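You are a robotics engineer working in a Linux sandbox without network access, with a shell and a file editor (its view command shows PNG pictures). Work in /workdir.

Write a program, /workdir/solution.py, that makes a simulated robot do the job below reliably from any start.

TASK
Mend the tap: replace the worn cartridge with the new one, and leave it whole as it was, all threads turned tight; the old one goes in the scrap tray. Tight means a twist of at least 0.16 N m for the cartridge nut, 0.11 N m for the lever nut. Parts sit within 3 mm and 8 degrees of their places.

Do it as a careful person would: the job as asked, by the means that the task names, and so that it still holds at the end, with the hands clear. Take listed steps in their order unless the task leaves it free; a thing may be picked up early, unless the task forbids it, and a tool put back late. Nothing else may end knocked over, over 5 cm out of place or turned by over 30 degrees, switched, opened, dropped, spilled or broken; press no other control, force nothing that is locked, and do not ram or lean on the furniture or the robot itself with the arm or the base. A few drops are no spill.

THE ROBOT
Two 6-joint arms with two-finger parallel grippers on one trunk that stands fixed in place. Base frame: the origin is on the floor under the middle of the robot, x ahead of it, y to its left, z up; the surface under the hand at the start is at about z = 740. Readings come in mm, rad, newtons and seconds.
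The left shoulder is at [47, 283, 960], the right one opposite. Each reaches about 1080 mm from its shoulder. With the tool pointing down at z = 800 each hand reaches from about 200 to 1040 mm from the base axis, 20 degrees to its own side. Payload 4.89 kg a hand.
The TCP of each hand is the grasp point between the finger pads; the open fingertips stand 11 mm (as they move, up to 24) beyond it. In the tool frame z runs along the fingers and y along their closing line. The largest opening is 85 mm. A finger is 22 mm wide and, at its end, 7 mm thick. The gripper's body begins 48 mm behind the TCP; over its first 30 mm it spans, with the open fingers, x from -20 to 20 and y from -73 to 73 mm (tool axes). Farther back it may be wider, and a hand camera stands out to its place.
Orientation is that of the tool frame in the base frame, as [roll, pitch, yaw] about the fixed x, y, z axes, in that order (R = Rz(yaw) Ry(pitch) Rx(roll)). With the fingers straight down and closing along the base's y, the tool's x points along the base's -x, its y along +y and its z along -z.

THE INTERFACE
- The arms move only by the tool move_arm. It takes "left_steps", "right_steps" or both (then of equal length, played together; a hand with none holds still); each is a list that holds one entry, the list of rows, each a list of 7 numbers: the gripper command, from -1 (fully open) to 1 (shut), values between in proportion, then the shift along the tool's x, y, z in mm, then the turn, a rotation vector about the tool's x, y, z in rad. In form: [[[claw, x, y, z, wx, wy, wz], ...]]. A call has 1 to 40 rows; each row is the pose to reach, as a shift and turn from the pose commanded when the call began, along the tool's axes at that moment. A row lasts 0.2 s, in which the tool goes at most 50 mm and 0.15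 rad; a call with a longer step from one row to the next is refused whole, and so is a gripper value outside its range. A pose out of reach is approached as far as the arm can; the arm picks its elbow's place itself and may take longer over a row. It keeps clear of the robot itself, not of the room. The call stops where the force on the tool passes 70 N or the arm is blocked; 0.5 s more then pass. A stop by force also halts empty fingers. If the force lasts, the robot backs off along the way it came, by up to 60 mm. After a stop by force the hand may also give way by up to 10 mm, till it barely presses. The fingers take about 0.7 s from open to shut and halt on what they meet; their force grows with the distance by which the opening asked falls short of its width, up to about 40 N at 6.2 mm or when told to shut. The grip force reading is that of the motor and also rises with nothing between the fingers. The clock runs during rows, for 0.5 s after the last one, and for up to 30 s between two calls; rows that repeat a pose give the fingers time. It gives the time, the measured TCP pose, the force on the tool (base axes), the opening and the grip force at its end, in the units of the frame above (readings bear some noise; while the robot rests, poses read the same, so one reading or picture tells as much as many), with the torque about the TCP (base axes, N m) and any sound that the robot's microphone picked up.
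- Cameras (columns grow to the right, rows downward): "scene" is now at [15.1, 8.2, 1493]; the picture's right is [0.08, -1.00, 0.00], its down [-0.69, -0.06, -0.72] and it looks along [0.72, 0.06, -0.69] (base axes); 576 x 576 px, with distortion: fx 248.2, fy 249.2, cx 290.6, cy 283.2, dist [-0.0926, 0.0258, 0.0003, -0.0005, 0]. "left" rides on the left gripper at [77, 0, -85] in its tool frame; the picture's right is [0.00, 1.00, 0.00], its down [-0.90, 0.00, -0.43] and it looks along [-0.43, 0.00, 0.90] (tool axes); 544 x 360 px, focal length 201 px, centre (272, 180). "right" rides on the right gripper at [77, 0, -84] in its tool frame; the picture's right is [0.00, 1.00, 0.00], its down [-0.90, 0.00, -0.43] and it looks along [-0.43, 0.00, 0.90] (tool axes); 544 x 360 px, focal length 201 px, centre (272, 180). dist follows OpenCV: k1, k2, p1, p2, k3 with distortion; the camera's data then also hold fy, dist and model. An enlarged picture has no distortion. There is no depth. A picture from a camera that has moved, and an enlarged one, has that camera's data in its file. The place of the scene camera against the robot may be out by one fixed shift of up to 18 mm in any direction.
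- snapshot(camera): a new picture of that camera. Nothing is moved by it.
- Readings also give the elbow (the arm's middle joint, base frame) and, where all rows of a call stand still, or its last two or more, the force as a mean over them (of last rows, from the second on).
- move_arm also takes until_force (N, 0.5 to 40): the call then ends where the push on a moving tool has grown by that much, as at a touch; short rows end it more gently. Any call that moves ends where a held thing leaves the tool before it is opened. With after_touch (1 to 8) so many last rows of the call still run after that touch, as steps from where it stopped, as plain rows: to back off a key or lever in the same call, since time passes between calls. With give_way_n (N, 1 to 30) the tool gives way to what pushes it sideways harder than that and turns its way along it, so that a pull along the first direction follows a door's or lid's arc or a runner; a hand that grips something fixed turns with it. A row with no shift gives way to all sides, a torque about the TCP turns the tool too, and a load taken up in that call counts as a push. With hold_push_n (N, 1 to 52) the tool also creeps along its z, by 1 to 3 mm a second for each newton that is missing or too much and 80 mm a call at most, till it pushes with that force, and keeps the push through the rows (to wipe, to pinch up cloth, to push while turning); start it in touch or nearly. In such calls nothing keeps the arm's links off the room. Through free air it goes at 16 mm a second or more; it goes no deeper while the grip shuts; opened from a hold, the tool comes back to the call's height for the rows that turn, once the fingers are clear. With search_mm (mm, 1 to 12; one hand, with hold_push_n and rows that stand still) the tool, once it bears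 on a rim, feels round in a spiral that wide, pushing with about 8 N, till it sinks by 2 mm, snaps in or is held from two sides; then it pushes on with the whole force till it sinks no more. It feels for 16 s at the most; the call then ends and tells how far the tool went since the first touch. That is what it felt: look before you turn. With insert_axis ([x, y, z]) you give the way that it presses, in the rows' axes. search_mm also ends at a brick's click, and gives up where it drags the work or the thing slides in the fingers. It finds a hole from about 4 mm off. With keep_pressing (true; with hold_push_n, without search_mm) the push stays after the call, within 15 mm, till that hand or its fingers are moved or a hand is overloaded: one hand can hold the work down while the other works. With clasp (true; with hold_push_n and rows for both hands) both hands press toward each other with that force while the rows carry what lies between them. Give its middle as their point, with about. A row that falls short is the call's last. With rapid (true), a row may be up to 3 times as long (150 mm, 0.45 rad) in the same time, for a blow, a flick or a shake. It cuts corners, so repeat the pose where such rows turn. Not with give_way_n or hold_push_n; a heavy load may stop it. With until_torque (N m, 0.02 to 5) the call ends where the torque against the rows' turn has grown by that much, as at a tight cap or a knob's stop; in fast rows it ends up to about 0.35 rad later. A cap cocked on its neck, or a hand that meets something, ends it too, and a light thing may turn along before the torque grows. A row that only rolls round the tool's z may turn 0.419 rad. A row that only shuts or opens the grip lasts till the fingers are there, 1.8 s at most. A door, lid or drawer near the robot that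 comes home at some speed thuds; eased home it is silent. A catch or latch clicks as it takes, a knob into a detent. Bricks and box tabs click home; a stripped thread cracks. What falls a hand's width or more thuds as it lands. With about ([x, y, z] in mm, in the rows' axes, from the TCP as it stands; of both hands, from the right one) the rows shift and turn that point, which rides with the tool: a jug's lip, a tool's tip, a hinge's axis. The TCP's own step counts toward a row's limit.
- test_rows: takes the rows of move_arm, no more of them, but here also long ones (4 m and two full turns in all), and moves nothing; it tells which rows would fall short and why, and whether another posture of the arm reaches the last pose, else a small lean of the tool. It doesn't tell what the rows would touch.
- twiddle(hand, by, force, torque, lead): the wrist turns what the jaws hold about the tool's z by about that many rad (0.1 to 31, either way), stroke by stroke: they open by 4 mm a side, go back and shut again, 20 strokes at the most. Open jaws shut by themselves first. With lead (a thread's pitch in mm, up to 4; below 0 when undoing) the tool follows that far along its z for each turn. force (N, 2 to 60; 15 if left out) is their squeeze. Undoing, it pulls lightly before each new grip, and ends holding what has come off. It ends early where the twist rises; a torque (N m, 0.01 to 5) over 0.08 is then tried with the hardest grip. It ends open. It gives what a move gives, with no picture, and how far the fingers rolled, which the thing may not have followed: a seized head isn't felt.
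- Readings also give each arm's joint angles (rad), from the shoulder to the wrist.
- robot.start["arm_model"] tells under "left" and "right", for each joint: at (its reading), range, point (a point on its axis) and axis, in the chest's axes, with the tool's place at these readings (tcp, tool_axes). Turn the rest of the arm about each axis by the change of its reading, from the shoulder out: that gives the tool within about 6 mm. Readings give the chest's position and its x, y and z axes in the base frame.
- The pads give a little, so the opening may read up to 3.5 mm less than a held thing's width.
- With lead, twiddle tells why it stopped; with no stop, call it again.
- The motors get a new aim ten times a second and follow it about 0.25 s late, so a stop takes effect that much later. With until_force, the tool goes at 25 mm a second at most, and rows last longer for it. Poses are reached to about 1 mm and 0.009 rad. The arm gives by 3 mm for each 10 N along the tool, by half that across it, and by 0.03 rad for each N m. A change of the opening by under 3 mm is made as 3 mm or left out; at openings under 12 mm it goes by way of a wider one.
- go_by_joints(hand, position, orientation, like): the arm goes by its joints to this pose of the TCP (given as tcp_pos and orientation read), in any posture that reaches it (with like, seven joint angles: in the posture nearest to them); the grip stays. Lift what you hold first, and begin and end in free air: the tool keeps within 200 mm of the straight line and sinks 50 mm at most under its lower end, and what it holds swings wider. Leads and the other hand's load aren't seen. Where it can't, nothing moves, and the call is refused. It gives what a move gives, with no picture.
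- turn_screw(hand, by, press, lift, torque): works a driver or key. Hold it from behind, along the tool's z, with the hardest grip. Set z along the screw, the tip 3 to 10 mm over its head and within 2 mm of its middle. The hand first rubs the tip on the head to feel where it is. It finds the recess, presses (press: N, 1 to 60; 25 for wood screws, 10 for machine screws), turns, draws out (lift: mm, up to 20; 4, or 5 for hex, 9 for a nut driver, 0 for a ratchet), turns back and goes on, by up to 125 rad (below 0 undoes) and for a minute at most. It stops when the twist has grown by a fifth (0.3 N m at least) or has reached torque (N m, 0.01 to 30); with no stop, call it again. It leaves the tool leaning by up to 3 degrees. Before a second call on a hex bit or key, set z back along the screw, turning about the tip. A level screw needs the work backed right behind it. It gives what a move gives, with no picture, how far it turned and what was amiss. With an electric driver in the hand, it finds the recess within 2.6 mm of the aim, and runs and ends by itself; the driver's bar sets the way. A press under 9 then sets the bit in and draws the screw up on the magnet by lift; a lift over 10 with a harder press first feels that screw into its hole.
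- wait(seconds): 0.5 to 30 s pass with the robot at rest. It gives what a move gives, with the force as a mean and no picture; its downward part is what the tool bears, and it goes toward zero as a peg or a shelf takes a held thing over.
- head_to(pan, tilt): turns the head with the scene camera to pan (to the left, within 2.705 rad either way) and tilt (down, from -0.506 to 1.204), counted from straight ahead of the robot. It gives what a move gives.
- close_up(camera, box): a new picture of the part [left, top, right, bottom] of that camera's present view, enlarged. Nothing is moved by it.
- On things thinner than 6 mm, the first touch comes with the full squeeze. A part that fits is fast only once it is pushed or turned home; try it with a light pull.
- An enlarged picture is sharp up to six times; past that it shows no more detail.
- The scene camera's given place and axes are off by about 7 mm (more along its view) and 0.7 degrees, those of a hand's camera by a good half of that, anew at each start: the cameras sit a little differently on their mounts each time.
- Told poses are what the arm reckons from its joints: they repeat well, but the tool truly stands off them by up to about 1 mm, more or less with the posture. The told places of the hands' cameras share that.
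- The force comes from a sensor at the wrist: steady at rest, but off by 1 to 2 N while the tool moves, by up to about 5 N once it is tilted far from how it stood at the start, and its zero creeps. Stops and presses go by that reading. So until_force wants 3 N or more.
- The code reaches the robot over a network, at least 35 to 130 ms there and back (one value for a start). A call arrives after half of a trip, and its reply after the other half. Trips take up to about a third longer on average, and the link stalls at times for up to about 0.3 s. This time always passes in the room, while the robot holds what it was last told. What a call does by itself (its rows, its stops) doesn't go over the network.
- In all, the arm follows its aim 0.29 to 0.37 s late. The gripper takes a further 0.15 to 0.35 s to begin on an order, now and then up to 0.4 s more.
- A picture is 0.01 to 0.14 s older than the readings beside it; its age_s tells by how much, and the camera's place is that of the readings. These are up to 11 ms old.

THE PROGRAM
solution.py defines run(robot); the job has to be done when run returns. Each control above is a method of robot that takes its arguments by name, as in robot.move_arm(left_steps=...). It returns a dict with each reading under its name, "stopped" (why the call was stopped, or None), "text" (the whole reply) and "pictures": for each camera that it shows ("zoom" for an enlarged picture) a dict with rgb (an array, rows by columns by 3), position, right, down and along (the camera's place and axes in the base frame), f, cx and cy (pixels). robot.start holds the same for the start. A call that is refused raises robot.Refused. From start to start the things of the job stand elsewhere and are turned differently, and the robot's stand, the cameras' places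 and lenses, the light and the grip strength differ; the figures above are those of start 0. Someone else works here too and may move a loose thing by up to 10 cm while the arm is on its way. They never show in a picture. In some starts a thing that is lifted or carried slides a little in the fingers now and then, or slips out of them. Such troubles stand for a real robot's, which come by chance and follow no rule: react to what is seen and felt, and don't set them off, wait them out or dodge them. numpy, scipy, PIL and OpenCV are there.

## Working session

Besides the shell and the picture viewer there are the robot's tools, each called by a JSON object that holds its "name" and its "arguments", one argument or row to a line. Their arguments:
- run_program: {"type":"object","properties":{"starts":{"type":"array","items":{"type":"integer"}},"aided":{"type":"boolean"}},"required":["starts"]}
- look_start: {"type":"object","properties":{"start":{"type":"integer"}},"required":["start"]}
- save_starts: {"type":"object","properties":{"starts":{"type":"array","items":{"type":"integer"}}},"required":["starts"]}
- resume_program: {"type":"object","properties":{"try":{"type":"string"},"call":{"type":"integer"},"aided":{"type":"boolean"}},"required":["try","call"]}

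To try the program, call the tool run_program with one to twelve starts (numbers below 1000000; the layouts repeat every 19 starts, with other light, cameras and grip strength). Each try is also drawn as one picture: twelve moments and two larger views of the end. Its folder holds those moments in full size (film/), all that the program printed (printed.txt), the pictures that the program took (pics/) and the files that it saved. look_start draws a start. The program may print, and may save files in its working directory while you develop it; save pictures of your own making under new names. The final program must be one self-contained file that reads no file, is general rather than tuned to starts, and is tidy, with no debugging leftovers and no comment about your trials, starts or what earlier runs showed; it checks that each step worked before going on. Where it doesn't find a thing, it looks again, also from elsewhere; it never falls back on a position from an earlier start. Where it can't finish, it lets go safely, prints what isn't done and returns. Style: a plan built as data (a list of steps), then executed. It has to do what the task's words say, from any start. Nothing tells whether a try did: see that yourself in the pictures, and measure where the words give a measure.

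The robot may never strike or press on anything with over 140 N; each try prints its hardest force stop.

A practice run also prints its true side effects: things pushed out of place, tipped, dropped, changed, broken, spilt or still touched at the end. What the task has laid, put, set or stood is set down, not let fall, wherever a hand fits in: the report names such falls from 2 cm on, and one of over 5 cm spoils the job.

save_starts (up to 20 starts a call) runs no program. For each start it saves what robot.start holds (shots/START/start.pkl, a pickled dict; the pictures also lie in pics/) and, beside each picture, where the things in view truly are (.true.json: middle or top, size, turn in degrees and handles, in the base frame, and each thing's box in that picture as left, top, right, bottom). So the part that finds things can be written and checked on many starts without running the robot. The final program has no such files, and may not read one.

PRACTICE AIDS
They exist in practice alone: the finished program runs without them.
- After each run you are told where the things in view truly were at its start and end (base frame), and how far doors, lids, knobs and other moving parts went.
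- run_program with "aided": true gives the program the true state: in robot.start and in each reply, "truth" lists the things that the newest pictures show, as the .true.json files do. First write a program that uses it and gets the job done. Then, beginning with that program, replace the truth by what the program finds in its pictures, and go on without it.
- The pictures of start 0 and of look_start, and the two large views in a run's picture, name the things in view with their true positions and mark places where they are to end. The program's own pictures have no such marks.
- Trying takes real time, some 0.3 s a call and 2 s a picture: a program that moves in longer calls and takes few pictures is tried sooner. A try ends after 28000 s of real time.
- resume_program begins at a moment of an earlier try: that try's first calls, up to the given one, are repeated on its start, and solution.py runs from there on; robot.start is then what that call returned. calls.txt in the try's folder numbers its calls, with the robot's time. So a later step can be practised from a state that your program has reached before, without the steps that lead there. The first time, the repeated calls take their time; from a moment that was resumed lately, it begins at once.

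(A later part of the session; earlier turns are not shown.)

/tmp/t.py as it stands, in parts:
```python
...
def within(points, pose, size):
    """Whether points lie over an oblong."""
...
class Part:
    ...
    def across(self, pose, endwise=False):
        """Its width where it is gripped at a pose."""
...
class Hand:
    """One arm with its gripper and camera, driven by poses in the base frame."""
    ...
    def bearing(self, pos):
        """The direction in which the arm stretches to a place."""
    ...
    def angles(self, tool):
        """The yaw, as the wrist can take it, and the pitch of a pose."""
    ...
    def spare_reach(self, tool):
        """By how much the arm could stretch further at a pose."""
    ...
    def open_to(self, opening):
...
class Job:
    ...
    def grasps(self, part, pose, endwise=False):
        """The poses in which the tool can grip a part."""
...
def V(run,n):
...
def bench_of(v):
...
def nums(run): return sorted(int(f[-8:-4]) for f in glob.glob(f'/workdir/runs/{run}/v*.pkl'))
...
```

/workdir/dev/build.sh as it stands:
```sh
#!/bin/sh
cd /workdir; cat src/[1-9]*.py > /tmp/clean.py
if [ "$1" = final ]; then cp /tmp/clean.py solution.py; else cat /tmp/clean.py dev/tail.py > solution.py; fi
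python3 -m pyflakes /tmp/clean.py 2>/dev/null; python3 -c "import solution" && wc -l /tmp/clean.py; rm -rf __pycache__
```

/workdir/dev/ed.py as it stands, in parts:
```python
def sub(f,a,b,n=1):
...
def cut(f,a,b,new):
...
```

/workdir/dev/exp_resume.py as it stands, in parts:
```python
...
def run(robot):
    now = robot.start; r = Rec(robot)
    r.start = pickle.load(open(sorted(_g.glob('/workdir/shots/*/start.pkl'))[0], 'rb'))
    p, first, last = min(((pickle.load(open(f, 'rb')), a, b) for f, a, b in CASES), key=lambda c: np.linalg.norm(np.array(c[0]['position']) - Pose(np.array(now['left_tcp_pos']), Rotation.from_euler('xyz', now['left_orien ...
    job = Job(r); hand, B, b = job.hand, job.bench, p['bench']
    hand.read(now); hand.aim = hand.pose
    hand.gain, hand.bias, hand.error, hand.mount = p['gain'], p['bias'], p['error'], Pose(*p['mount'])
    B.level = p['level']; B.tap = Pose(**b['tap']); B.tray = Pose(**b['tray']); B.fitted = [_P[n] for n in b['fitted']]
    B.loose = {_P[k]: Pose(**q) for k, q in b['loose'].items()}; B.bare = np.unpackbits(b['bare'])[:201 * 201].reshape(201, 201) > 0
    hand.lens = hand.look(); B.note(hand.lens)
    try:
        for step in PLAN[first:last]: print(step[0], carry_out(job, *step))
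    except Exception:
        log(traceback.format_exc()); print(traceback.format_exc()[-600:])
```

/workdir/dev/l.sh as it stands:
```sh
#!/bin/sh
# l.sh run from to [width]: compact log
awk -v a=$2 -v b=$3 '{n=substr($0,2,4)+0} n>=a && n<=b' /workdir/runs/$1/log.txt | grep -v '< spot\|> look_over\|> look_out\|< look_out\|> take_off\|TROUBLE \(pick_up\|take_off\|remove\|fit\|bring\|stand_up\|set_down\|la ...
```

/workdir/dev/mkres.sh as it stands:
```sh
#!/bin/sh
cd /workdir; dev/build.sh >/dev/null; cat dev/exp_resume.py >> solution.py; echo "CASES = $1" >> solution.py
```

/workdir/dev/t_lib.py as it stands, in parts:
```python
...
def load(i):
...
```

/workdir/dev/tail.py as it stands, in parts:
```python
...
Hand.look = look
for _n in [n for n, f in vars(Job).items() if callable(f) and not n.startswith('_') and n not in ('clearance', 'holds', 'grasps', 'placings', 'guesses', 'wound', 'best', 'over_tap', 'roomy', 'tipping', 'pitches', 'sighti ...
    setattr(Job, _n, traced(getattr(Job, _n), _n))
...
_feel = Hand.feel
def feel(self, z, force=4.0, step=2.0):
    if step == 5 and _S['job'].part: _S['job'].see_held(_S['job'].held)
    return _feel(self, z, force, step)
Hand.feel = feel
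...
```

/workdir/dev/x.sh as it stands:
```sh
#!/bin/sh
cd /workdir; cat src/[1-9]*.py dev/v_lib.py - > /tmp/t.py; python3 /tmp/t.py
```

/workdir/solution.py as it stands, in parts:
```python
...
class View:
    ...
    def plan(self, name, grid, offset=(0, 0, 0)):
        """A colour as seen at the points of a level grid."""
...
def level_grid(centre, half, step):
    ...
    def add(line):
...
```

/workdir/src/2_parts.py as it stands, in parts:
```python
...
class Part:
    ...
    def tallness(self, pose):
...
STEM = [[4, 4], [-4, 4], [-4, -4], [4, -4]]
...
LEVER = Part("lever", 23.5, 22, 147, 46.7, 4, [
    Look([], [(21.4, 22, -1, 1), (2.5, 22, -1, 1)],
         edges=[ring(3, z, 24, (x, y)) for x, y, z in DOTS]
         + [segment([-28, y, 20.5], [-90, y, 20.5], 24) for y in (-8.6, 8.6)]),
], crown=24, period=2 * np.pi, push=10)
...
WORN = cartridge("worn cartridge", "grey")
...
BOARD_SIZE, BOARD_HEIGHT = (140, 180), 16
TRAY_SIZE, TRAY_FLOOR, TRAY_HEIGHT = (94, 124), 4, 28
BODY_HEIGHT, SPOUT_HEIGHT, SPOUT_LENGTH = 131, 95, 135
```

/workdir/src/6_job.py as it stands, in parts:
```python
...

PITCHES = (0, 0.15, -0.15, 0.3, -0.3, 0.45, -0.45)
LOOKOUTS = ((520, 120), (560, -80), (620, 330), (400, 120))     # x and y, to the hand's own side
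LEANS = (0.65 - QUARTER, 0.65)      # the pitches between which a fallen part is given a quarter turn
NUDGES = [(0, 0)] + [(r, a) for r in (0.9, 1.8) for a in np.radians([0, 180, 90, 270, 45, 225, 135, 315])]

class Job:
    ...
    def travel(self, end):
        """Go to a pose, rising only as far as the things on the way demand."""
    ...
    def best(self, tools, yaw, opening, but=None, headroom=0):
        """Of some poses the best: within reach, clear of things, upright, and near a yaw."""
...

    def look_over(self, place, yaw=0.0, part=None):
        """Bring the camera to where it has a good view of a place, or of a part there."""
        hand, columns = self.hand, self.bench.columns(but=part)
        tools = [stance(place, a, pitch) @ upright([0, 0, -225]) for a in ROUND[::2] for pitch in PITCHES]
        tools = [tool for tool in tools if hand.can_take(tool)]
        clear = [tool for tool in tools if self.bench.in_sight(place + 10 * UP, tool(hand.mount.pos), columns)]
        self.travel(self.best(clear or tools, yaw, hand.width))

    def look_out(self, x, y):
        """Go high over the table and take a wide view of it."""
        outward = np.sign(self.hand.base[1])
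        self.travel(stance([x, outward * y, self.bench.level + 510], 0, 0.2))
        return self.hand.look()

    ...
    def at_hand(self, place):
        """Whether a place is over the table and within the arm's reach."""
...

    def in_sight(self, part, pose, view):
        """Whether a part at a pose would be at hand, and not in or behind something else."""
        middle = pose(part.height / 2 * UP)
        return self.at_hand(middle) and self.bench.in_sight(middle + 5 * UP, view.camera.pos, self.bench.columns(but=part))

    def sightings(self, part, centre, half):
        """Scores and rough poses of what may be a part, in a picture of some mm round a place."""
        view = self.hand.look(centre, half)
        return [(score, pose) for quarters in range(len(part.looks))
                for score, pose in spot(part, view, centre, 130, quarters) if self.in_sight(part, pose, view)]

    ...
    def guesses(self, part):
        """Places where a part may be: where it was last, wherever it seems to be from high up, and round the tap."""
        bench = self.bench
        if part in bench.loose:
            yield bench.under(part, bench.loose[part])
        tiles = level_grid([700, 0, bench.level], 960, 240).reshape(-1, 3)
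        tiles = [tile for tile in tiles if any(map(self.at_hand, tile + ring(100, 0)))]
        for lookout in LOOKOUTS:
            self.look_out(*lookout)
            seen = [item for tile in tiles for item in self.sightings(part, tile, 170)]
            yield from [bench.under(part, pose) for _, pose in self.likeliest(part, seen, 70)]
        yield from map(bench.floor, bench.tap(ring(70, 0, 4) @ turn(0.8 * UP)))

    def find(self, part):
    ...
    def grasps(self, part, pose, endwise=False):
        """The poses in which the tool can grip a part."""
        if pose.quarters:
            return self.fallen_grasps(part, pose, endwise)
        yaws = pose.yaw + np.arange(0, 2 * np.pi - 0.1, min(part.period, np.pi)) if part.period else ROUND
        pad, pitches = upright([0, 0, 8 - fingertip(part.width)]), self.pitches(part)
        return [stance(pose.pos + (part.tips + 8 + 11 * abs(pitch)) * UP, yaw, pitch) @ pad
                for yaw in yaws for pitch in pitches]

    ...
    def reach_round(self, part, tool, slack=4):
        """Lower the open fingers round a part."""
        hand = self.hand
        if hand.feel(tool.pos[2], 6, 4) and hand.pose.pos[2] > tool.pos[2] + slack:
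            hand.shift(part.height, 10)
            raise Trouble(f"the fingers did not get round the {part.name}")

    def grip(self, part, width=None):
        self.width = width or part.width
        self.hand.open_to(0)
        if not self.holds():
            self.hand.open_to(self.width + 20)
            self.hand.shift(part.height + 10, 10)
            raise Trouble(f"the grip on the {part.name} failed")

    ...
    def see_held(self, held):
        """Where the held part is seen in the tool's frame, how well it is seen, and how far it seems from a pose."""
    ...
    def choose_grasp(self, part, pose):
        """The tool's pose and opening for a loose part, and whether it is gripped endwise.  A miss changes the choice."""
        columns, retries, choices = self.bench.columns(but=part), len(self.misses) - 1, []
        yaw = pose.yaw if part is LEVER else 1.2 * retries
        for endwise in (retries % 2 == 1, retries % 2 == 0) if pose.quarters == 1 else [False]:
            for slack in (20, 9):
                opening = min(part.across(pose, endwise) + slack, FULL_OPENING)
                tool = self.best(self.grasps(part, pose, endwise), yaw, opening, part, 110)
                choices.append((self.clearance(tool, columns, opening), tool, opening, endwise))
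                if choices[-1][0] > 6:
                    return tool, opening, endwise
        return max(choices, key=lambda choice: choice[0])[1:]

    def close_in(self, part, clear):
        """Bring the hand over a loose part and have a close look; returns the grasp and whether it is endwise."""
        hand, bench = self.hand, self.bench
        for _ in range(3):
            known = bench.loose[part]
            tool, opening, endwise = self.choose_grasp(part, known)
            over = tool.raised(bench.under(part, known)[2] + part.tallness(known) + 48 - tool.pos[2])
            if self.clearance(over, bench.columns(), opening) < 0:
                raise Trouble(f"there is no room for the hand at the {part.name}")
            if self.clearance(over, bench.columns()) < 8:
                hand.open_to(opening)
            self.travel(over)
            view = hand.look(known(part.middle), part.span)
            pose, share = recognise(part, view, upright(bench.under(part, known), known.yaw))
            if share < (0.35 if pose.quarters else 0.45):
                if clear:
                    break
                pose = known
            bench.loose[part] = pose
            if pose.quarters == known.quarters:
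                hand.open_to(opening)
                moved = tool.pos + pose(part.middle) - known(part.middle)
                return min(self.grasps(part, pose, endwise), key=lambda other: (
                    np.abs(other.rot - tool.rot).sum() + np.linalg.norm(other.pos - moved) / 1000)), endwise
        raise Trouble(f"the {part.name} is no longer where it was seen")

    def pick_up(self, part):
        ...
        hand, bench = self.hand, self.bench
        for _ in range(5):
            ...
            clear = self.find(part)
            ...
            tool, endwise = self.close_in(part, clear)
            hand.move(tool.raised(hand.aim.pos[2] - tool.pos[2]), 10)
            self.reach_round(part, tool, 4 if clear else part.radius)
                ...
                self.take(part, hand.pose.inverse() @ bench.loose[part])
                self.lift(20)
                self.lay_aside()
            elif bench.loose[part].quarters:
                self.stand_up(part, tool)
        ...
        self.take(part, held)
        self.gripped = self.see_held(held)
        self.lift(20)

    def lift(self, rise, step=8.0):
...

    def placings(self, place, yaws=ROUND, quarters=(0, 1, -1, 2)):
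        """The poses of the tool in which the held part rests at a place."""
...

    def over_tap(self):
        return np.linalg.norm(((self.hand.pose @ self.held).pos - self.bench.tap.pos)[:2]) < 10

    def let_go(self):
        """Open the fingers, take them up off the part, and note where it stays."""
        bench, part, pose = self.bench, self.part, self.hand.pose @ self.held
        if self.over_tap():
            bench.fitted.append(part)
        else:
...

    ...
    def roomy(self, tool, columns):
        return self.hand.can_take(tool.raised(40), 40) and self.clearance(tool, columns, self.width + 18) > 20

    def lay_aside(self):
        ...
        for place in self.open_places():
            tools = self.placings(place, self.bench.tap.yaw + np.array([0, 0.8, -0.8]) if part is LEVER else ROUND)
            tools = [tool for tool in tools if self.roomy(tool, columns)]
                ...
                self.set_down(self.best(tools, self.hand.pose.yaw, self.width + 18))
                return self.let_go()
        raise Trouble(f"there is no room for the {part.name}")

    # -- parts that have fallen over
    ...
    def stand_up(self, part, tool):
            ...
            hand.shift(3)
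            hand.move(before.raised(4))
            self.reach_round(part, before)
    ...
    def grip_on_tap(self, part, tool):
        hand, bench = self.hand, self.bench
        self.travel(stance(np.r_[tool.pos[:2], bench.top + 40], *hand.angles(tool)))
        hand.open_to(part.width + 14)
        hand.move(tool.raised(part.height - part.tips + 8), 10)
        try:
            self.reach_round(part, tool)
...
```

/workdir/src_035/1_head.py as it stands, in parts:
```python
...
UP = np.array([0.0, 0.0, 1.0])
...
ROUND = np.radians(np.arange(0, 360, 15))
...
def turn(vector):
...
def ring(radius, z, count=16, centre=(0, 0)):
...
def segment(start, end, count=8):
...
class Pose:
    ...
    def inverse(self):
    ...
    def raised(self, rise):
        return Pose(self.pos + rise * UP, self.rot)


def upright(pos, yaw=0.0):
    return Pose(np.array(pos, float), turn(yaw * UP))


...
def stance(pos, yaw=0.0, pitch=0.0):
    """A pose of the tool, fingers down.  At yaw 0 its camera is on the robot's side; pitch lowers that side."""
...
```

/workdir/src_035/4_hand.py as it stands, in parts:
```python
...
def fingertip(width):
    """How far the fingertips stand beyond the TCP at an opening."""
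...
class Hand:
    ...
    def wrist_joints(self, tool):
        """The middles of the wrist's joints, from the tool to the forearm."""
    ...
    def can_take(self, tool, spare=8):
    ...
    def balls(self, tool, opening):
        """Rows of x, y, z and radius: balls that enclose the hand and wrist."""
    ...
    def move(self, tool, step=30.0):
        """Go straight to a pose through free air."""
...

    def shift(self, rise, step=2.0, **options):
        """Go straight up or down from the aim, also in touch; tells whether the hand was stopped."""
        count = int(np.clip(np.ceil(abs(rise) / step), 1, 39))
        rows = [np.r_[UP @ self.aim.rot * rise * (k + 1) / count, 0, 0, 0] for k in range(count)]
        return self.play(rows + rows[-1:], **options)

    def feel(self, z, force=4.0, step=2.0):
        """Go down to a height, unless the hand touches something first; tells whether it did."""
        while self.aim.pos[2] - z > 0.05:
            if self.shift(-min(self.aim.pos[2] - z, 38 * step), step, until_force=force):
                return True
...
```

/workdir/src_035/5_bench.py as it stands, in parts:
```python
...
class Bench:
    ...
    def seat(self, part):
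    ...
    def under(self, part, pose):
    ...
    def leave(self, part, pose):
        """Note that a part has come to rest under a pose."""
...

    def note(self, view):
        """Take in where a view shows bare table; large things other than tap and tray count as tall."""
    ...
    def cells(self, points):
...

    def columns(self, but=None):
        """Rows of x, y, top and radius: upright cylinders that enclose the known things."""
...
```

View /workdir/pics/m1.png

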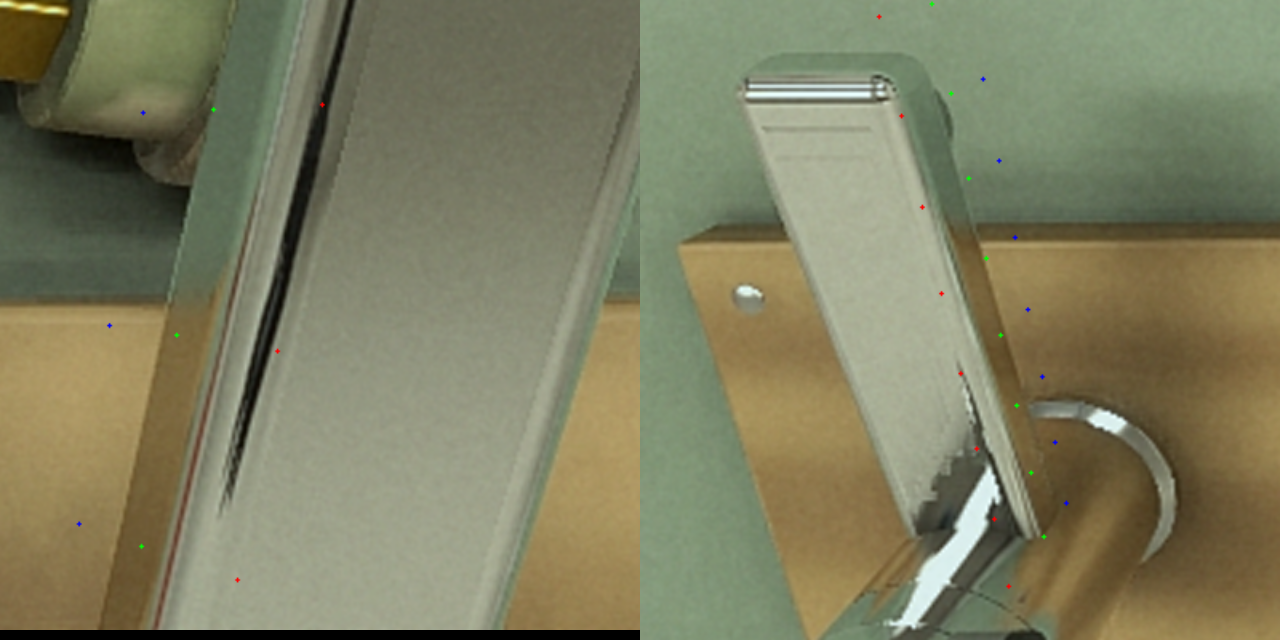

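```bash
cd /workdir; grep -h "> grip_on_tap worn" runs/03[34]*/log.txt runs/02[47]*/log.txt runs/042*/log.txt | sed -E 's/.* t([0-9.]+)\).*/\1/' | sort -n | uniq -c | tr '\n' ' '; echo; dev/l.sh 042_start144 130 175 150 | grep "recognise\|close_in =\|until_force\|MOVED" | cut -c1-150 | head -8
cd dev; python3 - <<'EOF'
from ed import *
sub('1_head.py','''        return Pose(self.pos + rise * UP, self.rot)
''','''        return Pose(self.pos + rise * UP, self.rot)

    def backed(self, rise):
        """This pose, moved along its own z till it is so much higher."""
        return Pose(self.pos + rise * self.rot[:, 2] / self.rot[2, 2], self.rot)
''')
sub('2_parts.py','BODY_HEIGHT, SPOUT_HEIGHT, SPOUT_LENGTH = 131, 95, 135\n','BODY_HEIGHT = 131\nSPOUT_LENGTH, SPOUT_HEIGHT, SPOUT_UNDERSIDE = 135, 95, 64\n')
sub('4_hand.py','''    def shift(self, rise, step=2.0, **options):
        """Go straight up or down from the aim, also in touch; tells whether the hand was stopped."""
        count = int(np.clip(np.ceil(abs(rise) / step), 1, 39))
        rows = [np.r_[UP @ self.aim.rot * rise * (k + 1) / count, 0, 0, 0] for k in range(count)]
''','''    def shift(self, rise, step=2.0, axial=False, **options):
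        """Go up or down from the aim, plumb or along the tool's axis, also in touch; tells whether it was stopped."""
        count = int(np.clip(np.ceil(abs(rise) / step), 1, 39))
        way = UP / self.aim.rot[2, 2] if axial else UP @ self.aim.rot
        rows = [np.r_[way * rise * (k + 1) / count, 0, 0, 0] for k in range(count)]
''')
sub('4_hand.py','def feel(self, z, force=4.0, step=2.0):','def feel(self, z, force=4.0, step=2.0, axial=False):')
sub('4_hand.py','38 * step), step, until_force=force)','38 * step), step, axial, until_force=force)')
cut('5_bench.py','    def columns(self, but=None):','    def in_sight(self','''    def spout(self, underside=SPOUT_UNDERSIDE):
        """The columns that enclose the spout."""
        points = self.tap(segment([0, 0, SPOUT_HEIGHT], [-SPOUT_LENGTH, 0, SPOUT_HEIGHT]))
        return np.c_[points, [[17, self.level + underside]] * len(points)]

    def columns(self, but=None):
        """Rows of x, y, top, radius and bottom: upright cylinders that enclose the known things."""
        shapes = [(pose(points) + radius * UP * (pose.quarters == 1), radius) for part, pose in self.loose.items()
                  if part is not but for points, radius in part.columns]
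        if self.tap is not None:
            board = level_grid(BOARD_HEIGHT * UP, 80, 10).reshape(-1, 3)
            shapes += [(self.tap(board[np.abs(board[:, 0]) < BOARD_SIZE[0] / 2]), 12)]
            shapes += [(self.tap([BODY_HEIGHT * UP]), 26)]
            shapes += [(self.seat(part)(points), radius) for part in self.fitted for points, radius in part.columns]
        if self.tray is not None:
            corners = np.c_[np.sign(STEM) * TRAY_SIZE / 2, np.full(4, TRAY_HEIGHT)]
            shapes += [(self.tray(segment(a, b, 14)), 6) for a, b in zip(corners, np.roll(corners, 1, 0))]
        rows = [np.c_[points, [[radius, 0]] * len(points)] for points, radius in shapes]
        return np.concatenate(rows + [np.zeros((0, 5)) if self.tap is None else self.spout()])

    def clearance(self, balls, columns):
        """The least gap between some balls (rows of x, y, z and radius) and the things on the table."""
        beside = np.linalg.norm(balls[:, None, :2] - columns[:, :2], axis=2) - columns[:, 3]
        above = np.maximum(balls[:, None, 2] - columns[:, 2], columns[:, 4] - balls[:, None, 2])
        known = np.hypot(np.maximum(beside, 0), np.maximum(above, 0)).min(1, initial=1000)
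        unknown = np.hypot(self.room[self.cells(balls)], np.maximum(balls[:, 2] - self.level - self.TALL, 0))
        return (np.minimum(known, unknown) - balls[:, 3]).min()

''')
sub('6_job.py','PITCHES = (0, 0.15, -0.15, 0.3, -0.3, 0.45, -0.45)','PITCHES = (0, 0.15, -0.15, 0.3, -0.3, 0.45, -0.45, 0.6, -0.6)')
cut('6_job.py','    def look_over(self','    def look_out(self','''    def off_the_spout(self, tool, way, opening=None):
        """The first pose along a way from which the hand can rise past the spout."""
        poses = [tool] + [Pose(tool.pos + distance * way, tool.rot) for distance in range(10, 150, 10)]
        return next((pose for pose in poses if self.clearance(pose, self.bench.spout(0), opening) > 2), tool)

    def look_over(self, place, yaw=0.0, part=None):
        """Bring the camera to where it has a good view of a place, or of a part there."""
        hand, bench, columns = self.hand, self.bench, self.bench.columns(but=part)

        def sight(tool):
            eye = tool(hand.mount.pos)
            return (bench.in_sight(place + 10 * UP, eye, columns),
                    sum(bench.in_sight(point, eye, bench.spout()) for point in place + ring(25, 10, 4)))

        tools = [stance(place, a, pitch) @ upright([0, 0, -225]) for a in ROUND[::2] for pitch in PITCHES]
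        sights = [(sight(tool), tool) for tool in tools if hand.can_take(tool)]
        most = max((seen for seen, _ in sights), default=None)
        self.travel(self.best([tool for seen, tool in sights if seen == most], yaw, hand.width))

''')
cut('6_job.py','    def in_sight(self, part','    def sightings(self','''    def may_be(self, part, pose, view):
        """Whether a view can show a part at a pose: at hand, not behind something else, and not another part."""
        bench, middle = self.bench, pose(part.height / 2 * UP)
        if any(np.linalg.norm((middle - where(other.height / 2 * UP))[:2]) < other.radius
               for other, where in bench.loose.items() if other is not part):
            return False
        if part is WORN and view.plan("blue", pose(ring(10, 20))[None]).mean() > 0.15:
            return False
        return self.at_hand(middle) and bench.in_sight(middle + 5 * UP, view.camera.pos, bench.columns(but=part))

''')
sub('6_job.py','self.in_sight(part, pose, view)','self.may_be(part, pose, view)',0)
sub('6_job.py','''        yield from map(bench.floor, bench.tap(ring(70, 0, 4) @ turn(0.8 * UP)))
''','''        yield from map(bench.floor, bench.tap(np.r_[ring(70, 0, 4) @ turn(0.8 * UP), [[-90, 0, 0]]]))
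''')
sub('6_job.py','''        pad, pitches = upright([0, 0, 8 - fingertip(part.width)]), self.pitches(part)
''','''        if part is LEVER and part not in self.bench.fitted:
            yaws = np.add.outer(yaws, ASKEW).ravel()
        pad, pitches = upright([0, 0, 8 - fingertip(part.width)]), self.pitches(part)
''')
sub('6_job.py','NUDGES = ','ASKEW = np.array([0, 0.6, -0.6])    # turns of the fingers round the lever\'s hub that keep them off its handle\nNUDGES = ')
sub('6_job.py','yaw = pose.yaw if part is LEVER else 1.2 * retries','yaw = pose.yaw + ASKEW[retries % 3] if part is LEVER else 1.2 * retries')
sub('6_job.py','self.bench.tap.yaw + np.array([0, 0.8, -0.8]) if part is LEVER','self.bench.tap.yaw + ASKEW if part is LEVER')
sub('6_job.py','''        """Lower the open fingers round a part."""
        hand = self.hand
        if hand.feel(tool.pos[2], 6, 4) and hand.pose.pos[2] > tool.pos[2] + slack:
            hand.shift(part.height, 10)
''','''        """Bring the open fingers round a part, along the tool's axis."""
        hand, start = self.hand, self.hand.aim
        if hand.feel(tool.pos[2], 6, 4, axial=True) and hand.pose.pos[2] > tool.pos[2] + slack:
            hand.shift(max(start.pos[2] - hand.pose.pos[2], part.height), 10, axial=True)
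''')
sub('6_job.py','''            self.hand.shift(part.height + 10, 10)
''','''            self.hand.shift(part.height + 10, 10, axial=True)
''')
sub('6_job.py','''            over = tool.raised(bench.under(part, known)[2] + part.tallness(known) + 48 - tool.pos[2])
''','''            over = tool.backed(bench.under(part, known)[2] + part.tallness(known) + 48 - tool.pos[2])
            over = self.off_the_spout(over, -tool.rot[:, 2], opening)
''')
sub('6_job.py','''                if clear:
                    break
                pose = known
''','''                if clear and bench.clearance(np.c_[known(ring(30, 10)), np.zeros(16)], bench.spout(0)) > 15:
                    break
                pose = known
''')
sub('6_job.py','hand.move(tool.raised(hand.aim.pos[2] - tool.pos[2]), 10)','hand.move(tool.backed(hand.aim.pos[2] - tool.pos[2]), 10)')
sub('6_job.py','''                self.lift(20)
                self.lay_aside()
            elif''','''                self.lift_out()
                self.lay_aside()
            elif''')
sub('6_job.py','''        self.gripped = self.see_held(held)
        self.lift(20)
''','''        self.gripped = self.see_held(held)
        self.lift_out()
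''')
sub('6_job.py','''        self.lift(20)
        landing, steps''','''        self.lift_out()
        landing, steps''')
sub('6_job.py','hand.move(before.raised(4))','hand.move(before.backed(4))')
sub('6_job.py','''    def placings(self''','''    def lift_out(self):
        """Lift a part that lay loose, and draw it out if the spout is over it."""
        self.lift(20)
        tool, tap = self.hand.aim, self.bench.tap
        out = self.off_the_spout(tool, tap.rot[:, 1] * np.sign(tap.inverse()(tool([0, 0, -100]))[1]))
        if out is not tool:
            self.hand.move(out, 10)

    def placings(self''')
sub('6_job.py','''        return self.hand.can_take(tool.raised(40), 40) and self.clearance(tool, columns, self.width + 18) > 20
''','''        """Whether the hand has ample room at a pose: from the things round it, the trunk and the end of its reach."""
        from_trunk = np.linalg.norm(self.hand.wrist_joints(tool)[:, :2], axis=1).min()
        return (from_trunk > 280 and self.hand.can_take(tool.raised(40), 40)
                and self.clearance(tool, columns, self.width + 18) > 20)
''')
sub('6_job.py','''    def over_tap(self):
        return np.linalg.norm(((self.hand.pose @ self.held).pos - self.bench.tap.pos)[:2]) < 10
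''','''    def over_tap(self, radius=10):
        return np.linalg.norm(((self.hand.pose @ self.held).pos - self.bench.tap.pos)[:2]) < radius
''')
sub('6_job.py','''    def let_go(self):
        """Open the fingers, take them up off the part, and note where it stays."""
        bench, part, pose = self.bench, self.part, self.hand.pose @ self.held
        if self.over_tap():
''','''    def let_go(self, scatter=10):
        """Open the fingers, take them up off the part, and note where it stays, to within some mm."""
        bench, part, pose = self.bench, self.part, self.hand.pose @ self.held
        if self.over_tap(scatter) and pose.pos[2] > bench.level + SPOUT_HEIGHT:
''')
sub('6_job.py','''            self.let_go()
            bench.leave(part, pose)
''','''            self.let_go(60)
            bench.leave(part, pose)
''')
sub('/workdir/dev/tail.py',"'in_sight', 'likeliest'","'may_be', 'off_the_spout', 'likeliest'")
sub('/workdir/dev/tail.py',"def feel(self, z, force=4.0, step=2.0):","def feel(self, z, force=4.0, step=2.0, axial=False):")
sub('/workdir/dev/tail.py',"return _feel(self, z, force, step)","return _feel(self, z, force, step, axial)")
EOF
cd ..; dev/build.sh final; cp dev/solution_035.py solution.py
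```

```text
134 MOVED mixer lever [201.44 -6.83 1. ] tilt 0 yaw 71.0 tcp [714.3 271.5 963.9]
135 < recognise lever V135 P([845.2 274.82 739. ] y161.3 t0.0) = [P([845.36 275.02 739. ] y160.9 t0.0),0.83]  c[880.0, 265.0, 751.0] z[740.0, 762.0] y
138 < recognise lever V138 P([845.36 275.02 739. ] y160.9 t0.0) = [P([846.03 276.02 739. ] y161.2 t0.0),0.79]  c[880.0, 265.0, 751.0] z[740.0, 762.0] 
139 < close_in = [P([846.03 276.02 764.41] y-18.8 t0.0),False]  c[880.0, 265.0, 751.0] z[740.0, 762.0] y71.0 tilt0
141 .13 {'until_force': 6} -> [845.6, 276.2, 775.7] F [0.4, 0.7, 1.0] w 56.5 q -0.312  the force on the tool changed by as much as was asked; the comm
147 < recognise lever V147 P([845.67 276.46 739. ] y160.5 t0.0) = [P([845.74 276.34 739. ] y160.5 t0.0),0.84]  c[880.0, 265.0, 751.0] z[740.0, 762.0] 
150 < recognise lever V150 P([845.74 276.34 739. ] y160.5 t0.0) = [P([845.78 276.3 739. ] y161.3 t0.0),0.76]  c[880.0, 265.0, 751.0] z[740.0, 762.0] y
151 < close_in = [P([845.78 276.3 764.41] y-18.7 t0.0),False]  c[880.0, 265.0, 751.0] z[740.0, 762.0] y71.0 tilt0
1558 /tmp/clean.py
```

```bash
cd /workdir; grep -h "grip_on_tap worn" runs/033*/log.txt runs/027*/log.txt runs/042*/log.txt | sed -E 's/.* t([0-9.]+)\).*/\1/' | sort -n | uniq -c | tr '\n' ' '; cd dev; python3 - <<'EOF'
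from ed import *
sub('6_job.py','''        self.travel(stance(np.r_[tool.pos[:2], bench.top + 40], *hand.angles(tool)))
        hand.open_to(part.width + 14)
        hand.move(tool.raised(part.height - part.tips + 8), 10)
''','''        self.travel(tool.backed(bench.top + 40 - tool.pos[2]))
        hand.open_to(part.width + 14)
        hand.move(tool.backed(part.height - part.tips + 8), 10)
''')
sub('6_job.py','if clear and bench.clearance(np.c_[known(ring(30, 10)), np.zeros(16)], bench.spout(0)) > 15:','if clear and not bench.by_the_spout(known(part.middle)):       # there, it may be hidden')
sub('5_bench.py','''    def note(self, view):''','''    def by_the_spout(self, place):
        return within(place, self.tap @ upright([-SPOUT_LENGTH / 2, 0, 0]), (SPOUT_LENGTH + 40, 90))

    def note(self, view):''')
EOF
cd ..; for c in "142 249" "144 416" "146 793" "147 290" "149 365"; do set -- $c; ls runs/042_start$1/v*.pkl | xargs -n1 basename | sed 's/[v.pkl]//g' | awk -v n=$2 '$1+0>n {print; if (++k==3) exit}' | tr '\n' ' '; echo "<- $c"; done; dev/l.sh 042_start142 249 256 100 | head -20
```

```text
0256 0259 0260 <- 142 249
0422 0423 0424 <- 144 416
0808 0809 0813 <- 146 793
0292 0293 0296 <- 147 290
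0371 0372 0375 <- 149 365
249 .2 -> [730.2, 45.2, 957.9] F [0.1, -0.2, 0.1] w 0.0 q 2.279 
249 INJECT cartridge nut [730.2 45.2 957.9]
249 ! TROUBLE travel (injected)
249 > take_stock 
250 .2 -> [730.2, 45.2, 957.9] F [0.1, -0.2, 0.0] w 0.0 q 2.279 
250 > let_go 
251 .2 -> [730.2, 45.2, 957.9] F [-0.2, -0.6, 0.1] w 59.2 q 2.279 
252 .4 -> [730.1, 45.4, 986.9] F [0.1, -0.3, -0.6] w 59.2 q 2.279 
252 > remove cartridge nut
252 > pick_up cartridge nut
253 .2 -> [730.1, 45.4, 986.9] F [0.1, -0.4, -0.8] w 85.2 q 2.279 
253 > find cartridge nut
253 > travel P([730.41 45.3 981.1 ] y-0.0 t0.0)
254 .17 -> [730.3, 45.1, 980.8] F [-0.2, -0.2, 0.4] w 85.2 q 0.33 
255 .2 -> [730.3, 45.2, 980.9] F [0.1, -0.2, 0.3] w 85.2 q 0.33 
256 MOVED cartridge nut [ 21.59 5.7 117.9 ] tilt 15 yaw 97.0 tcp [730.3 45.2 980.9]
256 > travel P([ 520. 120. 1250.1] y-0.0 t11.5)
```

```bash
cd /workdir; grep -a -h "grip_on_tap worn" runs/042*/log.txt | head -3; grep -a -c "grip_on_tap" runs/042_start143/log.txt;  grep -a "grip_on_tap" runs/042_start143/log.txt | head -8
```

```text
5
[  56   67.9]    > grip_on_tap  lever nut P([850.15 149.8  935.21] y-167.2 t0.0)
[  96  154.9]    > grip_on_tap  lever P([850.15 149.8  912.71] y-1.2 t0.0)
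[ 154  228.0]    > grip_on_tap  dome cover P([850.15 149.8  884.32] y-0.0 t0.0)
[ 170  260.5]    > grip_on_tap  cartridge nut P([850.15 149.8  885.59] y-167.2 t0.0)
[ 206  342.5]    > grip_on_tap  worn cartridge P([843.1  149.94 916.84] y-1.2 t25.8)
```

```bash
cd /workdir; grep -h "grip_on_tap  worn" runs/033*/log.txt runs/027*/log.txt runs/042*/log.txt | sed -E 's/.* t([0-9.]+)\).*/\1/' | sort -n | uniq -c | tr '\n' ' '; dev/x.sh <<'EOF'
class R: start=pickle.load(open('/workdir/shots/0/start.pkl','rb'))
h=Hand(R,'left')
for tr in ((860,-130),(760,-230),(710,-230),(810,-130),(860,-80)):
    place=np.r_[tr,850.]; print(tr,[(p,round(h.spare_reach(stance(place,h.bearing(place),p)))) for p in PITCHES if p>=0])
EOF
python3 -c "
import json; d=json.load(open('/workdir/dev/layouts.json')); print(str(d)[:600])"
```

```text
     16 0.0       5 8.6       3 17.2       2 25.8 (860, -130) [(0, -54), (0.15, -17), (0.3, 17), (0.45, 48), (0.6, 74)]
(760, -230) [(0, -39), (0.15, -2), (0.3, 33), (0.45, 64), (0.6, 90)]
(710, -230) [(0, -3), (0.15, 34), (0.3, 69), (0.45, 100), (0.6, 126)]
(810, -130) [(0, -14), (0.15, 24), (0.3, 58), (0.45, 89), (0.6, 115)]
(860, -80) [(0, -27), (0.15, 10), (0.3, 45), (0.45, 76), (0.6, 102)]
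{'0': {'tap': [750.0, 150.0], 'new': [614.0, 80.0], 'newyaw': 179.0, 'tray': [760.0, -130.0], 'trayyaw': -90.0}, '1': {'tap': [800.0, 250.0], 'new': [923.0, 191.0], 'newyaw': 88.0, 'tray': [810.0, -30.0], 'trayyaw': -90.0}, '2': {'tap': [650.0, 50.0], 'new': [516.0, 96.0], 'newyaw': 103.0, 'tray': [569.0, -122.0], 'trayyaw': 136.0}, '3': {'tap': [700.0, 50.0], 'new': [808.0, 1.0], 'newyaw': -121.0, 'tray': [710.0, -230.0], 'trayyaw': -90.0}, '4': {'tap': [850.0, 200.0], 'new': [668.0, 55.0], 'newyaw': 171.0, 'tray': [834.0, -3.0], 'trayyaw': -170.0}, '5': {'tap': [700.0, 50.0], 'new': [523.0, 
```

```bash
cd /workdir; sed -i "s|    hand.lens = hand.look(); B.note(hand.lens)|    hand.lens = hand.look(); B.note(hand.lens)\n    if first == 7: B.fitted.append(CARTRIDGE_NUT)|" dev/exp_resume.py; R=/workdir/runs; dev/mkres.sh "[('$R/042_start142/v0256.pkl',7,9),('$R/042_start144/v0422.pkl',8,9),('$R/042_start146/v0809.pkl',12,14),('$R/042_start147/v0293.pkl',9,10),('$R/042_start149/v0371.pkl',8,10),('$R/034_start108/v0268.pkl',8,9)]"
```

```text
(no output)
```

{"name": "resume_program", "arguments": {
  "try": "042_start142",
  "call": 256,
  "aided": true
}}

```text
start 142: the program ran to its end; ended at 534 s after 43 calls; force stops 0; side effects: none; picture: runs/043_start142/film.png
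truly, at the start (base frame, mm): new cartridge middle [578.0, -97.0, 778.0], turned -39.0 degrees; mixer lever middle [714.0, 50.0, 898.0], turned -90.0 degrees; dome cover middle [750.0, 50.0, 870.0], turned -90.0 degrees; lever nut middle [750.0, 50.0, 916.0], turned -90.0 degrees; scrap top [760.0, -230.0, 744.0], turned -90.0 degrees; scrap tray middle [760.0, -230.0, 754.0], turned -90.0 degrees
truly, at the end (base frame, mm): new cartridge middle [578.0, -97.0, 778.0], turned -39.0 degrees; mixer lever middle [606.0, 195.0, 751.0], turned -44.0 degrees; cartridge nut middle [513.0, -2.0, 748.0], turned 42.0 degrees; lever nut middle [751.0, 240.0, 747.0], turned 46.0 degrees; worn cartridge middle [757.0, -232.0, 782.0], turned -120.0 degrees; scrap top [760.0, -230.0, 744.0], turned -90.0 degrees; scrap tray middle [760.0, -230.0, 754.0], turned -90.0 degrees
unscrew the cartridge nut True
put the worn cartridge in the scrap tray True
```

{"name": "resume_program", "arguments": {
  "try": "042_start144",
  "call": 422,
  "aided": true
}}

```text
start 144: the program ran to its end; ended at 2331 s after 1642 calls; force stops 0; side effects: mx worn was dropped, not set down; picture: runs/044_start144/film.png
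truly, at the start (base frame, mm): new cartridge middle [912.0, 0.0, 778.0], turned -59.0 degrees; mixer lever middle [764.0, 150.0, 898.0], turned -90.0 degrees; dome cover middle [800.0, 150.0, 870.0], turned -90.0 degrees; lever nut middle [800.0, 150.0, 916.0], turned -90.0 degrees; scrap top [810.0, -130.0, 744.0], turned -90.0 degrees
truly, at the end (base frame, mm): new cartridge middle [912.0, 0.0, 778.0], turned -59.0 degrees; mixer lever middle [656.0, 294.0, 751.0], turned -44.0 degrees; cartridge nut middle [732.0, 430.0, 748.0], turned 89.0 degrees; dome cover middle [671.0, -10.0, 754.0], turned -89.0 degrees; lever nut middle [790.0, 341.0, 747.0], turned 35.0 degrees; worn cartridge middle [706.0, 150.0, 753.0], turned 173.0 degrees; scrap top [810.0, -130.0, 744.0], turned -90.0 degrees; scrap tray middle [810.0, -130.0, 754.0], turned -90.0 degrees
put the worn cartridge in the scrap tray: the fingers did not get round the worn cartridge
put the worn cartridge in the scrap tray: the fingers did not get round the worn cartridge
put the worn cartridge in the scrap tray: the fingers did not get round the worn cartridge
put the worn cartridge in the scrap tray: the fingers did not get round the worn cartridge
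put the worn cartridge in the scrap tray: the fingers did not get round the worn cartridge
put the worn cartridge in the scrap tray: the fingers did not get round the worn cartridge
put the worn cartridge in the scrap tray: the fingers did not get round the worn cartridge
put the worn cartridge in the scrap tray: the fingers did not get round the worn cartridge
put the worn cartridge in the scrap tray False
```

{"name": "resume_program", "arguments": {
  "try": "042_start146",
  "call": 809,
  "aided": true
}}

```text
start 146: the program ran to its end; ended at 2262 s after 1895 calls; force stops 0; side effects: none; picture: runs/045_start146/film.png
truly, at the start (base frame, mm): new cartridge middle [957.0, 122.0, 778.0], turned -23.0 degrees; mixer lever middle [814.0, 200.0, 898.0], turned -90.0 degrees; dome cover middle [850.0, 200.0, 870.0], turned -90.0 degrees; lever nut middle [850.0, 200.0, 916.0], turned -90.0 degrees; scrap top [700.0, 109.0, 744.0], turned 35.0 degrees
truly, at the end (base frame, mm): new cartridge middle [850.0, 200.0, 880.0], turned 0.0 degrees; mixer lever middle [764.0, 255.0, 755.0], turned 101.0 degrees; dome cover middle [850.0, 200.0, 870.0], turned -41.0 degrees; lever nut middle [833.0, 394.0, 747.0], turned 58.0 degrees; worn cartridge middle [700.0, 109.0, 782.0], turned 165.0 degrees; scrap top [700.0, 109.0, 744.0], turned 35.0 degrees; scrap tray middle [700.0, 109.0, 754.0], turned 35.0 degrees
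put on the lever: the fingers did not get round the lever
put on the lever: the fingers did not get round the lever
put on the lever: the fingers did not get round the lever
put on the lever: the fingers did not get round the lever
put on the lever: the fingers did not get round the lever
put on the lever: the fingers did not get round the lever
put on the lever: the fingers did not get round the lever
put on the lever: the fingers did not get round the lever
put on the lever False
screw the lever nut tight: the fingers did not get round the lever
screw the lever nut tight: the fingers did not get round the lever
screw the lever nut tight: the fingers did not get round the lever
screw the lever nut tight: the fingers did not get round the lever
screw the lever nut tight: the fingers did not get round the lever
screw the lever nut tight: the fingers did not get round the lever
screw the lever nut tight: the fingers did not get round the lever
screw the lever nut tight: the fingers did not get round the lever
screw the lever nut tight False
```

{"name": "resume_program", "arguments": {
  "try": "042_start147",
  "call": 293,
  "aided": true
}}

```text
start 147: the program ran to its end; ended at 592 s after 68 calls; force stops 0; side effects: none; picture: runs/046_start147/film.png
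truly, at the start (base frame, mm): new cartridge middle [763.0, 18.0, 778.0], turned -93.0 degrees; mixer lever middle [614.0, 100.0, 898.0], turned -90.0 degrees; dome cover middle [650.0, 100.0, 870.0], turned -90.0 degrees; lever nut middle [650.0, 100.0, 916.0], turned -90.0 degrees; scrap top [547.0, -100.0, 744.0], turned 111.0 degrees; scrap tray middle [547.0, -100.0, 754.0], turned 111.0 degrees
truly, at the end (base frame, mm): new cartridge middle [650.0, 100.0, 880.0], turned 180.0 degrees; mixer lever middle [494.0, 269.0, 751.0], turned -90.0 degrees; cartridge nut middle [760.0, 280.0, 748.0], turned 81.0 degrees; dome cover middle [589.0, 380.0, 754.0], turned -90.0 degrees; lever nut middle [650.0, 291.0, 747.0], turned 39.0 degrees; worn cartridge middle [548.0, -101.0, 782.0], turned -120.0 degrees; scrap top [547.0, -100.0, 744.0], turned 111.0 degrees; scrap tray middle [547.0, -100.0, 754.0], turned 111.0 degrees
push in the new cartridge True
```

{"name": "resume_program", "arguments": {
  "try": "042_start149",
  "call": 371,
  "aided": true
}}

```text
start 149: the program ran to its end; ended at 1522 s after 1069 calls; force stops 0; side effects: mx worn was dropped, not set down; picture: runs/047_start149/film.png
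truly, at the start (base frame, mm): new cartridge middle [601.0, 42.0, 778.0], turned -52.0 degrees; mixer lever middle [714.0, 200.0, 898.0], turned -90.0 degrees; dome cover middle [750.0, 200.0, 870.0], turned -90.0 degrees; lever nut middle [750.0, 200.0, 916.0], turned -90.0 degrees; scrap top [760.0, -80.0, 744.0], turned -90.0 degrees
truly, at the end (base frame, mm): new cartridge middle [750.0, 200.0, 880.0], turned -91.0 degrees; mixer lever middle [606.0, 344.0, 751.0], turned -44.0 degrees; cartridge nut middle [610.0, -81.0, 748.0], turned 61.0 degrees; dome cover middle [680.0, 480.0, 754.0], turned -56.0 degrees; lever nut middle [740.0, 390.0, 747.0], turned 46.0 degrees; worn cartridge middle [1004.0, -218.0, 752.0], turned 126.0 degrees; scrap top [760.0, -80.0, 744.0], turned -90.0 degrees; scrap tray middle [760.0, -80.0, 754.0], turned -90.0 degrees; tap leaflet middle [984.0, 442.0, 873.0], turned -89.0 degrees
put the worn cartridge in the scrap tray: the worn cartridge was not found
put the worn cartridge in the scrap tray: the worn cartridge was not found
put the worn cartridge in the scrap tray: the worn cartridge was not found
put the worn cartridge in the scrap tray: the worn cartridge was not found
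put the worn cartridge in the scrap tray: the worn cartridge was not found
put the worn cartridge in the scrap tray: the worn cartridge was not found
put the worn cartridge in the scrap tray: the worn cartridge was not found
put the worn cartridge in the scrap tray: the worn cartridge was not found
put the worn cartridge in the scrap tray False
push in the new cartridge True
```

```bash
cd /workdir; cp dev/solution_035.py solution.py; dev/l.sh 045_start146 0 24 170 | grep "recognise\|choose_grasp =\|close_in =\|until_force" | cut -c1-150 | head -12; echo; dev/l.sh 044_start144 0 420 170 | grep "recognise\|choose_grasp =\|close_in =\|until_force\|find =" | sed -E 's/worn cartridge//; s/ c\[.*//' | cut -c1-150 | head -36
```

```text
4 < recognise  V4 P([731.83 121.36 755. ] y165.0 t0.0) = [P([773.36 145.89 767.5 ] y-174.8 t90.0),0.20] 
5 < recognise  V5 P([708.79 124.9 739. ] y-0.0 t0.0) = [P([718.17 84.89 751.5 ] y90.2 t90.0),0.20] 
33 < recognise  V33 P([694.09 130.68 739. ] y-0.0 t0.0) = [P([725.62 119.28 751.5 ] y126.3 t90.0),0.33] 
58 < recognise  V58 P([710.18 431.55 739. ] y-0.0 t0.0) = [P([692.92 424.59 751.5 ] y8.1 t90.0),0.16] 
113 < recognise  V113 P([694.09 135.66 739. ] y-0.0 t0.0) = [P([701.1 187.59 751.5 ] y-90.4 t90.0),0.35] 
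132 < recognise  V132 P([709.66 147.62 739. ] y-105.0 t0.0) = [P([709.72 186.37 751.5 ] y-97.4 t90.0),0.64] 
132 < find = True 
137 < recognise  V137 P([708.1 142.18 739. ] y-105.0 t0.0) = [P([709.2 186.28 751.5 ] y-96.9 t90.0),0.61] 
137 < find = True 
137 < choose_grasp = [P([707.04 168.41 769.31] y83.1 t0.0),45.00,False] 
141 < recognise  V141 P([704.66 148.55 739. ] y-96.9 t0.0) = [P([708.62 187.29 751.5 ] y-96.0 t90.0),0.47] 
142 < close_in = [P([706.73 169.39 769.31] y84.0 t0.0),False] 
144 .25 {'until_force': 6} -> [706.6, 169.4, 857.4] F [-0.1, 0.3, 1.4] w 45.2 q 1.637  the force on the tool changed by as much as was asked; the comm
149 < recognise  V149 P([707.87 149.5 739. ] y-105.0 t0.0) = [P([708.88 186.73 751.5 ] y-96.1 t90.0),0.65] 
149 < find = True 
153 < recognise  V153 P([708.11 148.94 739. ] y-105.0 t0.0) = [P([709.4 186.17 751.5 ] y-97.4 t90.0),0.64] 
153 < find = True 
153 < choose_grasp = [P([707.09 168.32 769.31] y82.6 t0.0),45.00,False] 
157 < recognise  V157 P([704.52 148.48 739. ] y-97.4 t0.0) = [P([708.5 187.13 751.5 ] y-95.9 t90.0),0.45] 
158 < close_in = [P([706.66 169.22 769.31] y84.1 t0.0),False] 
160 .25 {'until_force': 6} -> [706.6, 169.7, 857.2] F [-0.2, 0.3, 0.9] w 45.2 q 1.642  the force on the tool changed by as much as was asked; the comm
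165 < recognise  V165 P([714.87 153.33 739. ] y-0.0 t0.0) = [P([709.37 186.42 751.5 ] y-97.3 t90.0),0.67] 
165 < find = True 
170 < recognise  V170 P([707.8 142.22 739. ] y-105.0 t0.0) = [P([709.43 186.26 751.5 ] y-96.8 t90.0),0.61] 
170 < find = True 
170 < choose_grasp = [P([707.3 168.38 769.31] y83.2 t0.0),45.00,False] 
174 < recognise  V174 P([704.93 148.52 739. ] y-96.8 t0.0) = [P([708.57 187.32 751.5 ] y-96.0 t90.0),0.47] 
175 < close_in = [P([706.69 169.42 769.31] y84.0 t0.0),False] 
177 .25 {'until_force': 6} -> [707.1, 169.2, 857.4] F [0.9, 0.4, 1.0] w 45.2 q 1.642  the force on the tool changed by as much as was asked; the comma
182 < recognise  V182 P([707.84 149.53 739. ] y-105.0 t0.0) = [P([709.18 186.18 751.5 ] y-97.4 t90.0),0.61] 
183 < recognise  V183 P([727.34 120.28 739. ] y150.0 t0.0) = [P([711.23 97.54 751.5 ] y75.7 t90.0),0.13] 
184 < recognise  V184 P([684.68 111.72 739. ] y-0.0 t0.0) = [P([716.12 98.63 751.5 ] y106.7 t90.0),0.24] 
185 < recognise  V185 P([717.59 91.03 739. ] y120.0 t0.0) = [P([716.14 155.46 751.5 ] y-87.2 t90.0),0.16] 
213 < recognise  V213 P([694.09 130.68 739. ] y-0.0 t0.0) = [P([724.77 119.83 751.5 ] y123.8 t90.0),0.29] 
298 < recognise  V298 P([694.39 131.68 739. ] y-0.0 t0.0) = [P([724.54 116.12 751.5 ] y122.1 t90.0),0.25] 
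320 < recognise  V320 P([715.66 155.62 739. ] y-0.0 t0.0) = [P([709.54 185.95 751.5 ] y-97.3 t90.0),0.65] 
```

```bash
cd /workdir; grep -a "choose_grasp\|close_in\|until_force" runs/045_start146/log.txt | sed -E 's/ +/ /g' | cut -c1-170 | head -6; dev/x.sh <<'EOF'
class R: start=pickle.load(open('/workdir/shots/0/start.pkl','rb'))
for r,n,part in (('044_start144',141,WORN),('045_start146',nums('045_start146')[12],LEVER)):
    J=Job(R); v=V(r,n); J.bench=bench_of(v); pose=J.bench.loose[part]; cols=J.bench.columns(but=part); print(r,n,pose.pos,np.degrees(pose.yaw),J.bench.tap.pos)
    for endwise in (False,True) if pose.quarters else (False,):
        op=min(part.across(pose,endwise)+9,85); L=[]
        for t in J.grasps(part,pose,endwise):
            b=J.hand.balls(t,op); g=[J.bench.clearance(b[k:k+1],cols) for k in range(len(b))]
            L.append((round(J.clearance(t,cols,op),1),np.degrees(t.yaw).round(),round(J.hand.angles(t)[1],2),J.hand.can_take(t.raised(110)),int(np.argmin(g))))
        print(endwise,[tuple(map(float,x)) for x in sorted(L,reverse=True)[:6]])
EOF
```

```text
[ 32 1167.4] > close_in lever True
[ 32 1167.4] > choose_grasp lever P([728.88 247.7 740.1 ] y-169.1 t0.0)
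[ 32 1167.4] < choose_grasp = [P([728.88 247.7 765.51] y-134.7 t0.0),66.70,False] TRUE@1167 c[764.0, 255.0, 755.0] z[740.0, 770.0] y101.0 tilt4
[ 36 1174.8] < close_in = [P([728.29 247.32 765.51] y-135.2 t0.0),False] TRUE@1173 c[764.0, 255.0, 755.0] z[740.0, 770.0] y101.0 tilt4
[ 38 1177.4] . 25 [-0.57 0. 0. 94.49 0. 0. 0. ] {'until_force': 6} -> [727.8, 246.9, 850.7] F [0.0, 0.0, 1.0] T 0.02 w 66.8 q -2.3 stopped in row 5 (left hand): the force
[ 44 1186.4] > close_in lever True
044_start144 141 [709.2  186.28 751.5 ] -96.86121522515343 [799.66 149.79 739.  ]
False [(-5.0, 83.0, -0.45, 1.0, 0.0), (-5.0, 83.0, -0.6, 1.0, 0.0), (-5.0, -97.0, 0.6, 1.0, 3.0), (-5.0, -97.0, 0.45, 1.0, 3.0), (-7.3, 83.0, -0.3, 1.0, 5.0), (-7.3, -97.0, 0.3, 1.0, 8.0)]
True [(-23.9, -7.0, 0.0, 1.0, 10.0), (-23.9, -7.0, 0.0, 1.0, 10.0), (-23.9, -7.0, 0.0, 1.0, 10.0), (-25.0, 173.0, -0.15, 0.0, 10.0), (-25.0, 173.0, -0.15, 0.0, 10.0), (-25.0, 173.0, -0.15, 0.0, 10.0)]
045_start146 18 [849.42 199.16 756.1 ] -0.41386439451739976 [849.91 199.73 740.1 ]
False [(-8.9, 145.0, 0.6, 0.0, 10.0), (-9.3, 180.0, 0.6, 0.0, 10.0), (-9.5, -146.0, 0.6, 0.0, 10.0), (-19.0, -35.0, 0.6, 1.0, 6.0), (-19.6, 34.0, 0.6, 1.0, 9.0), (-22.1, 34.0, 0.45, 1.0, 10.0)]
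```

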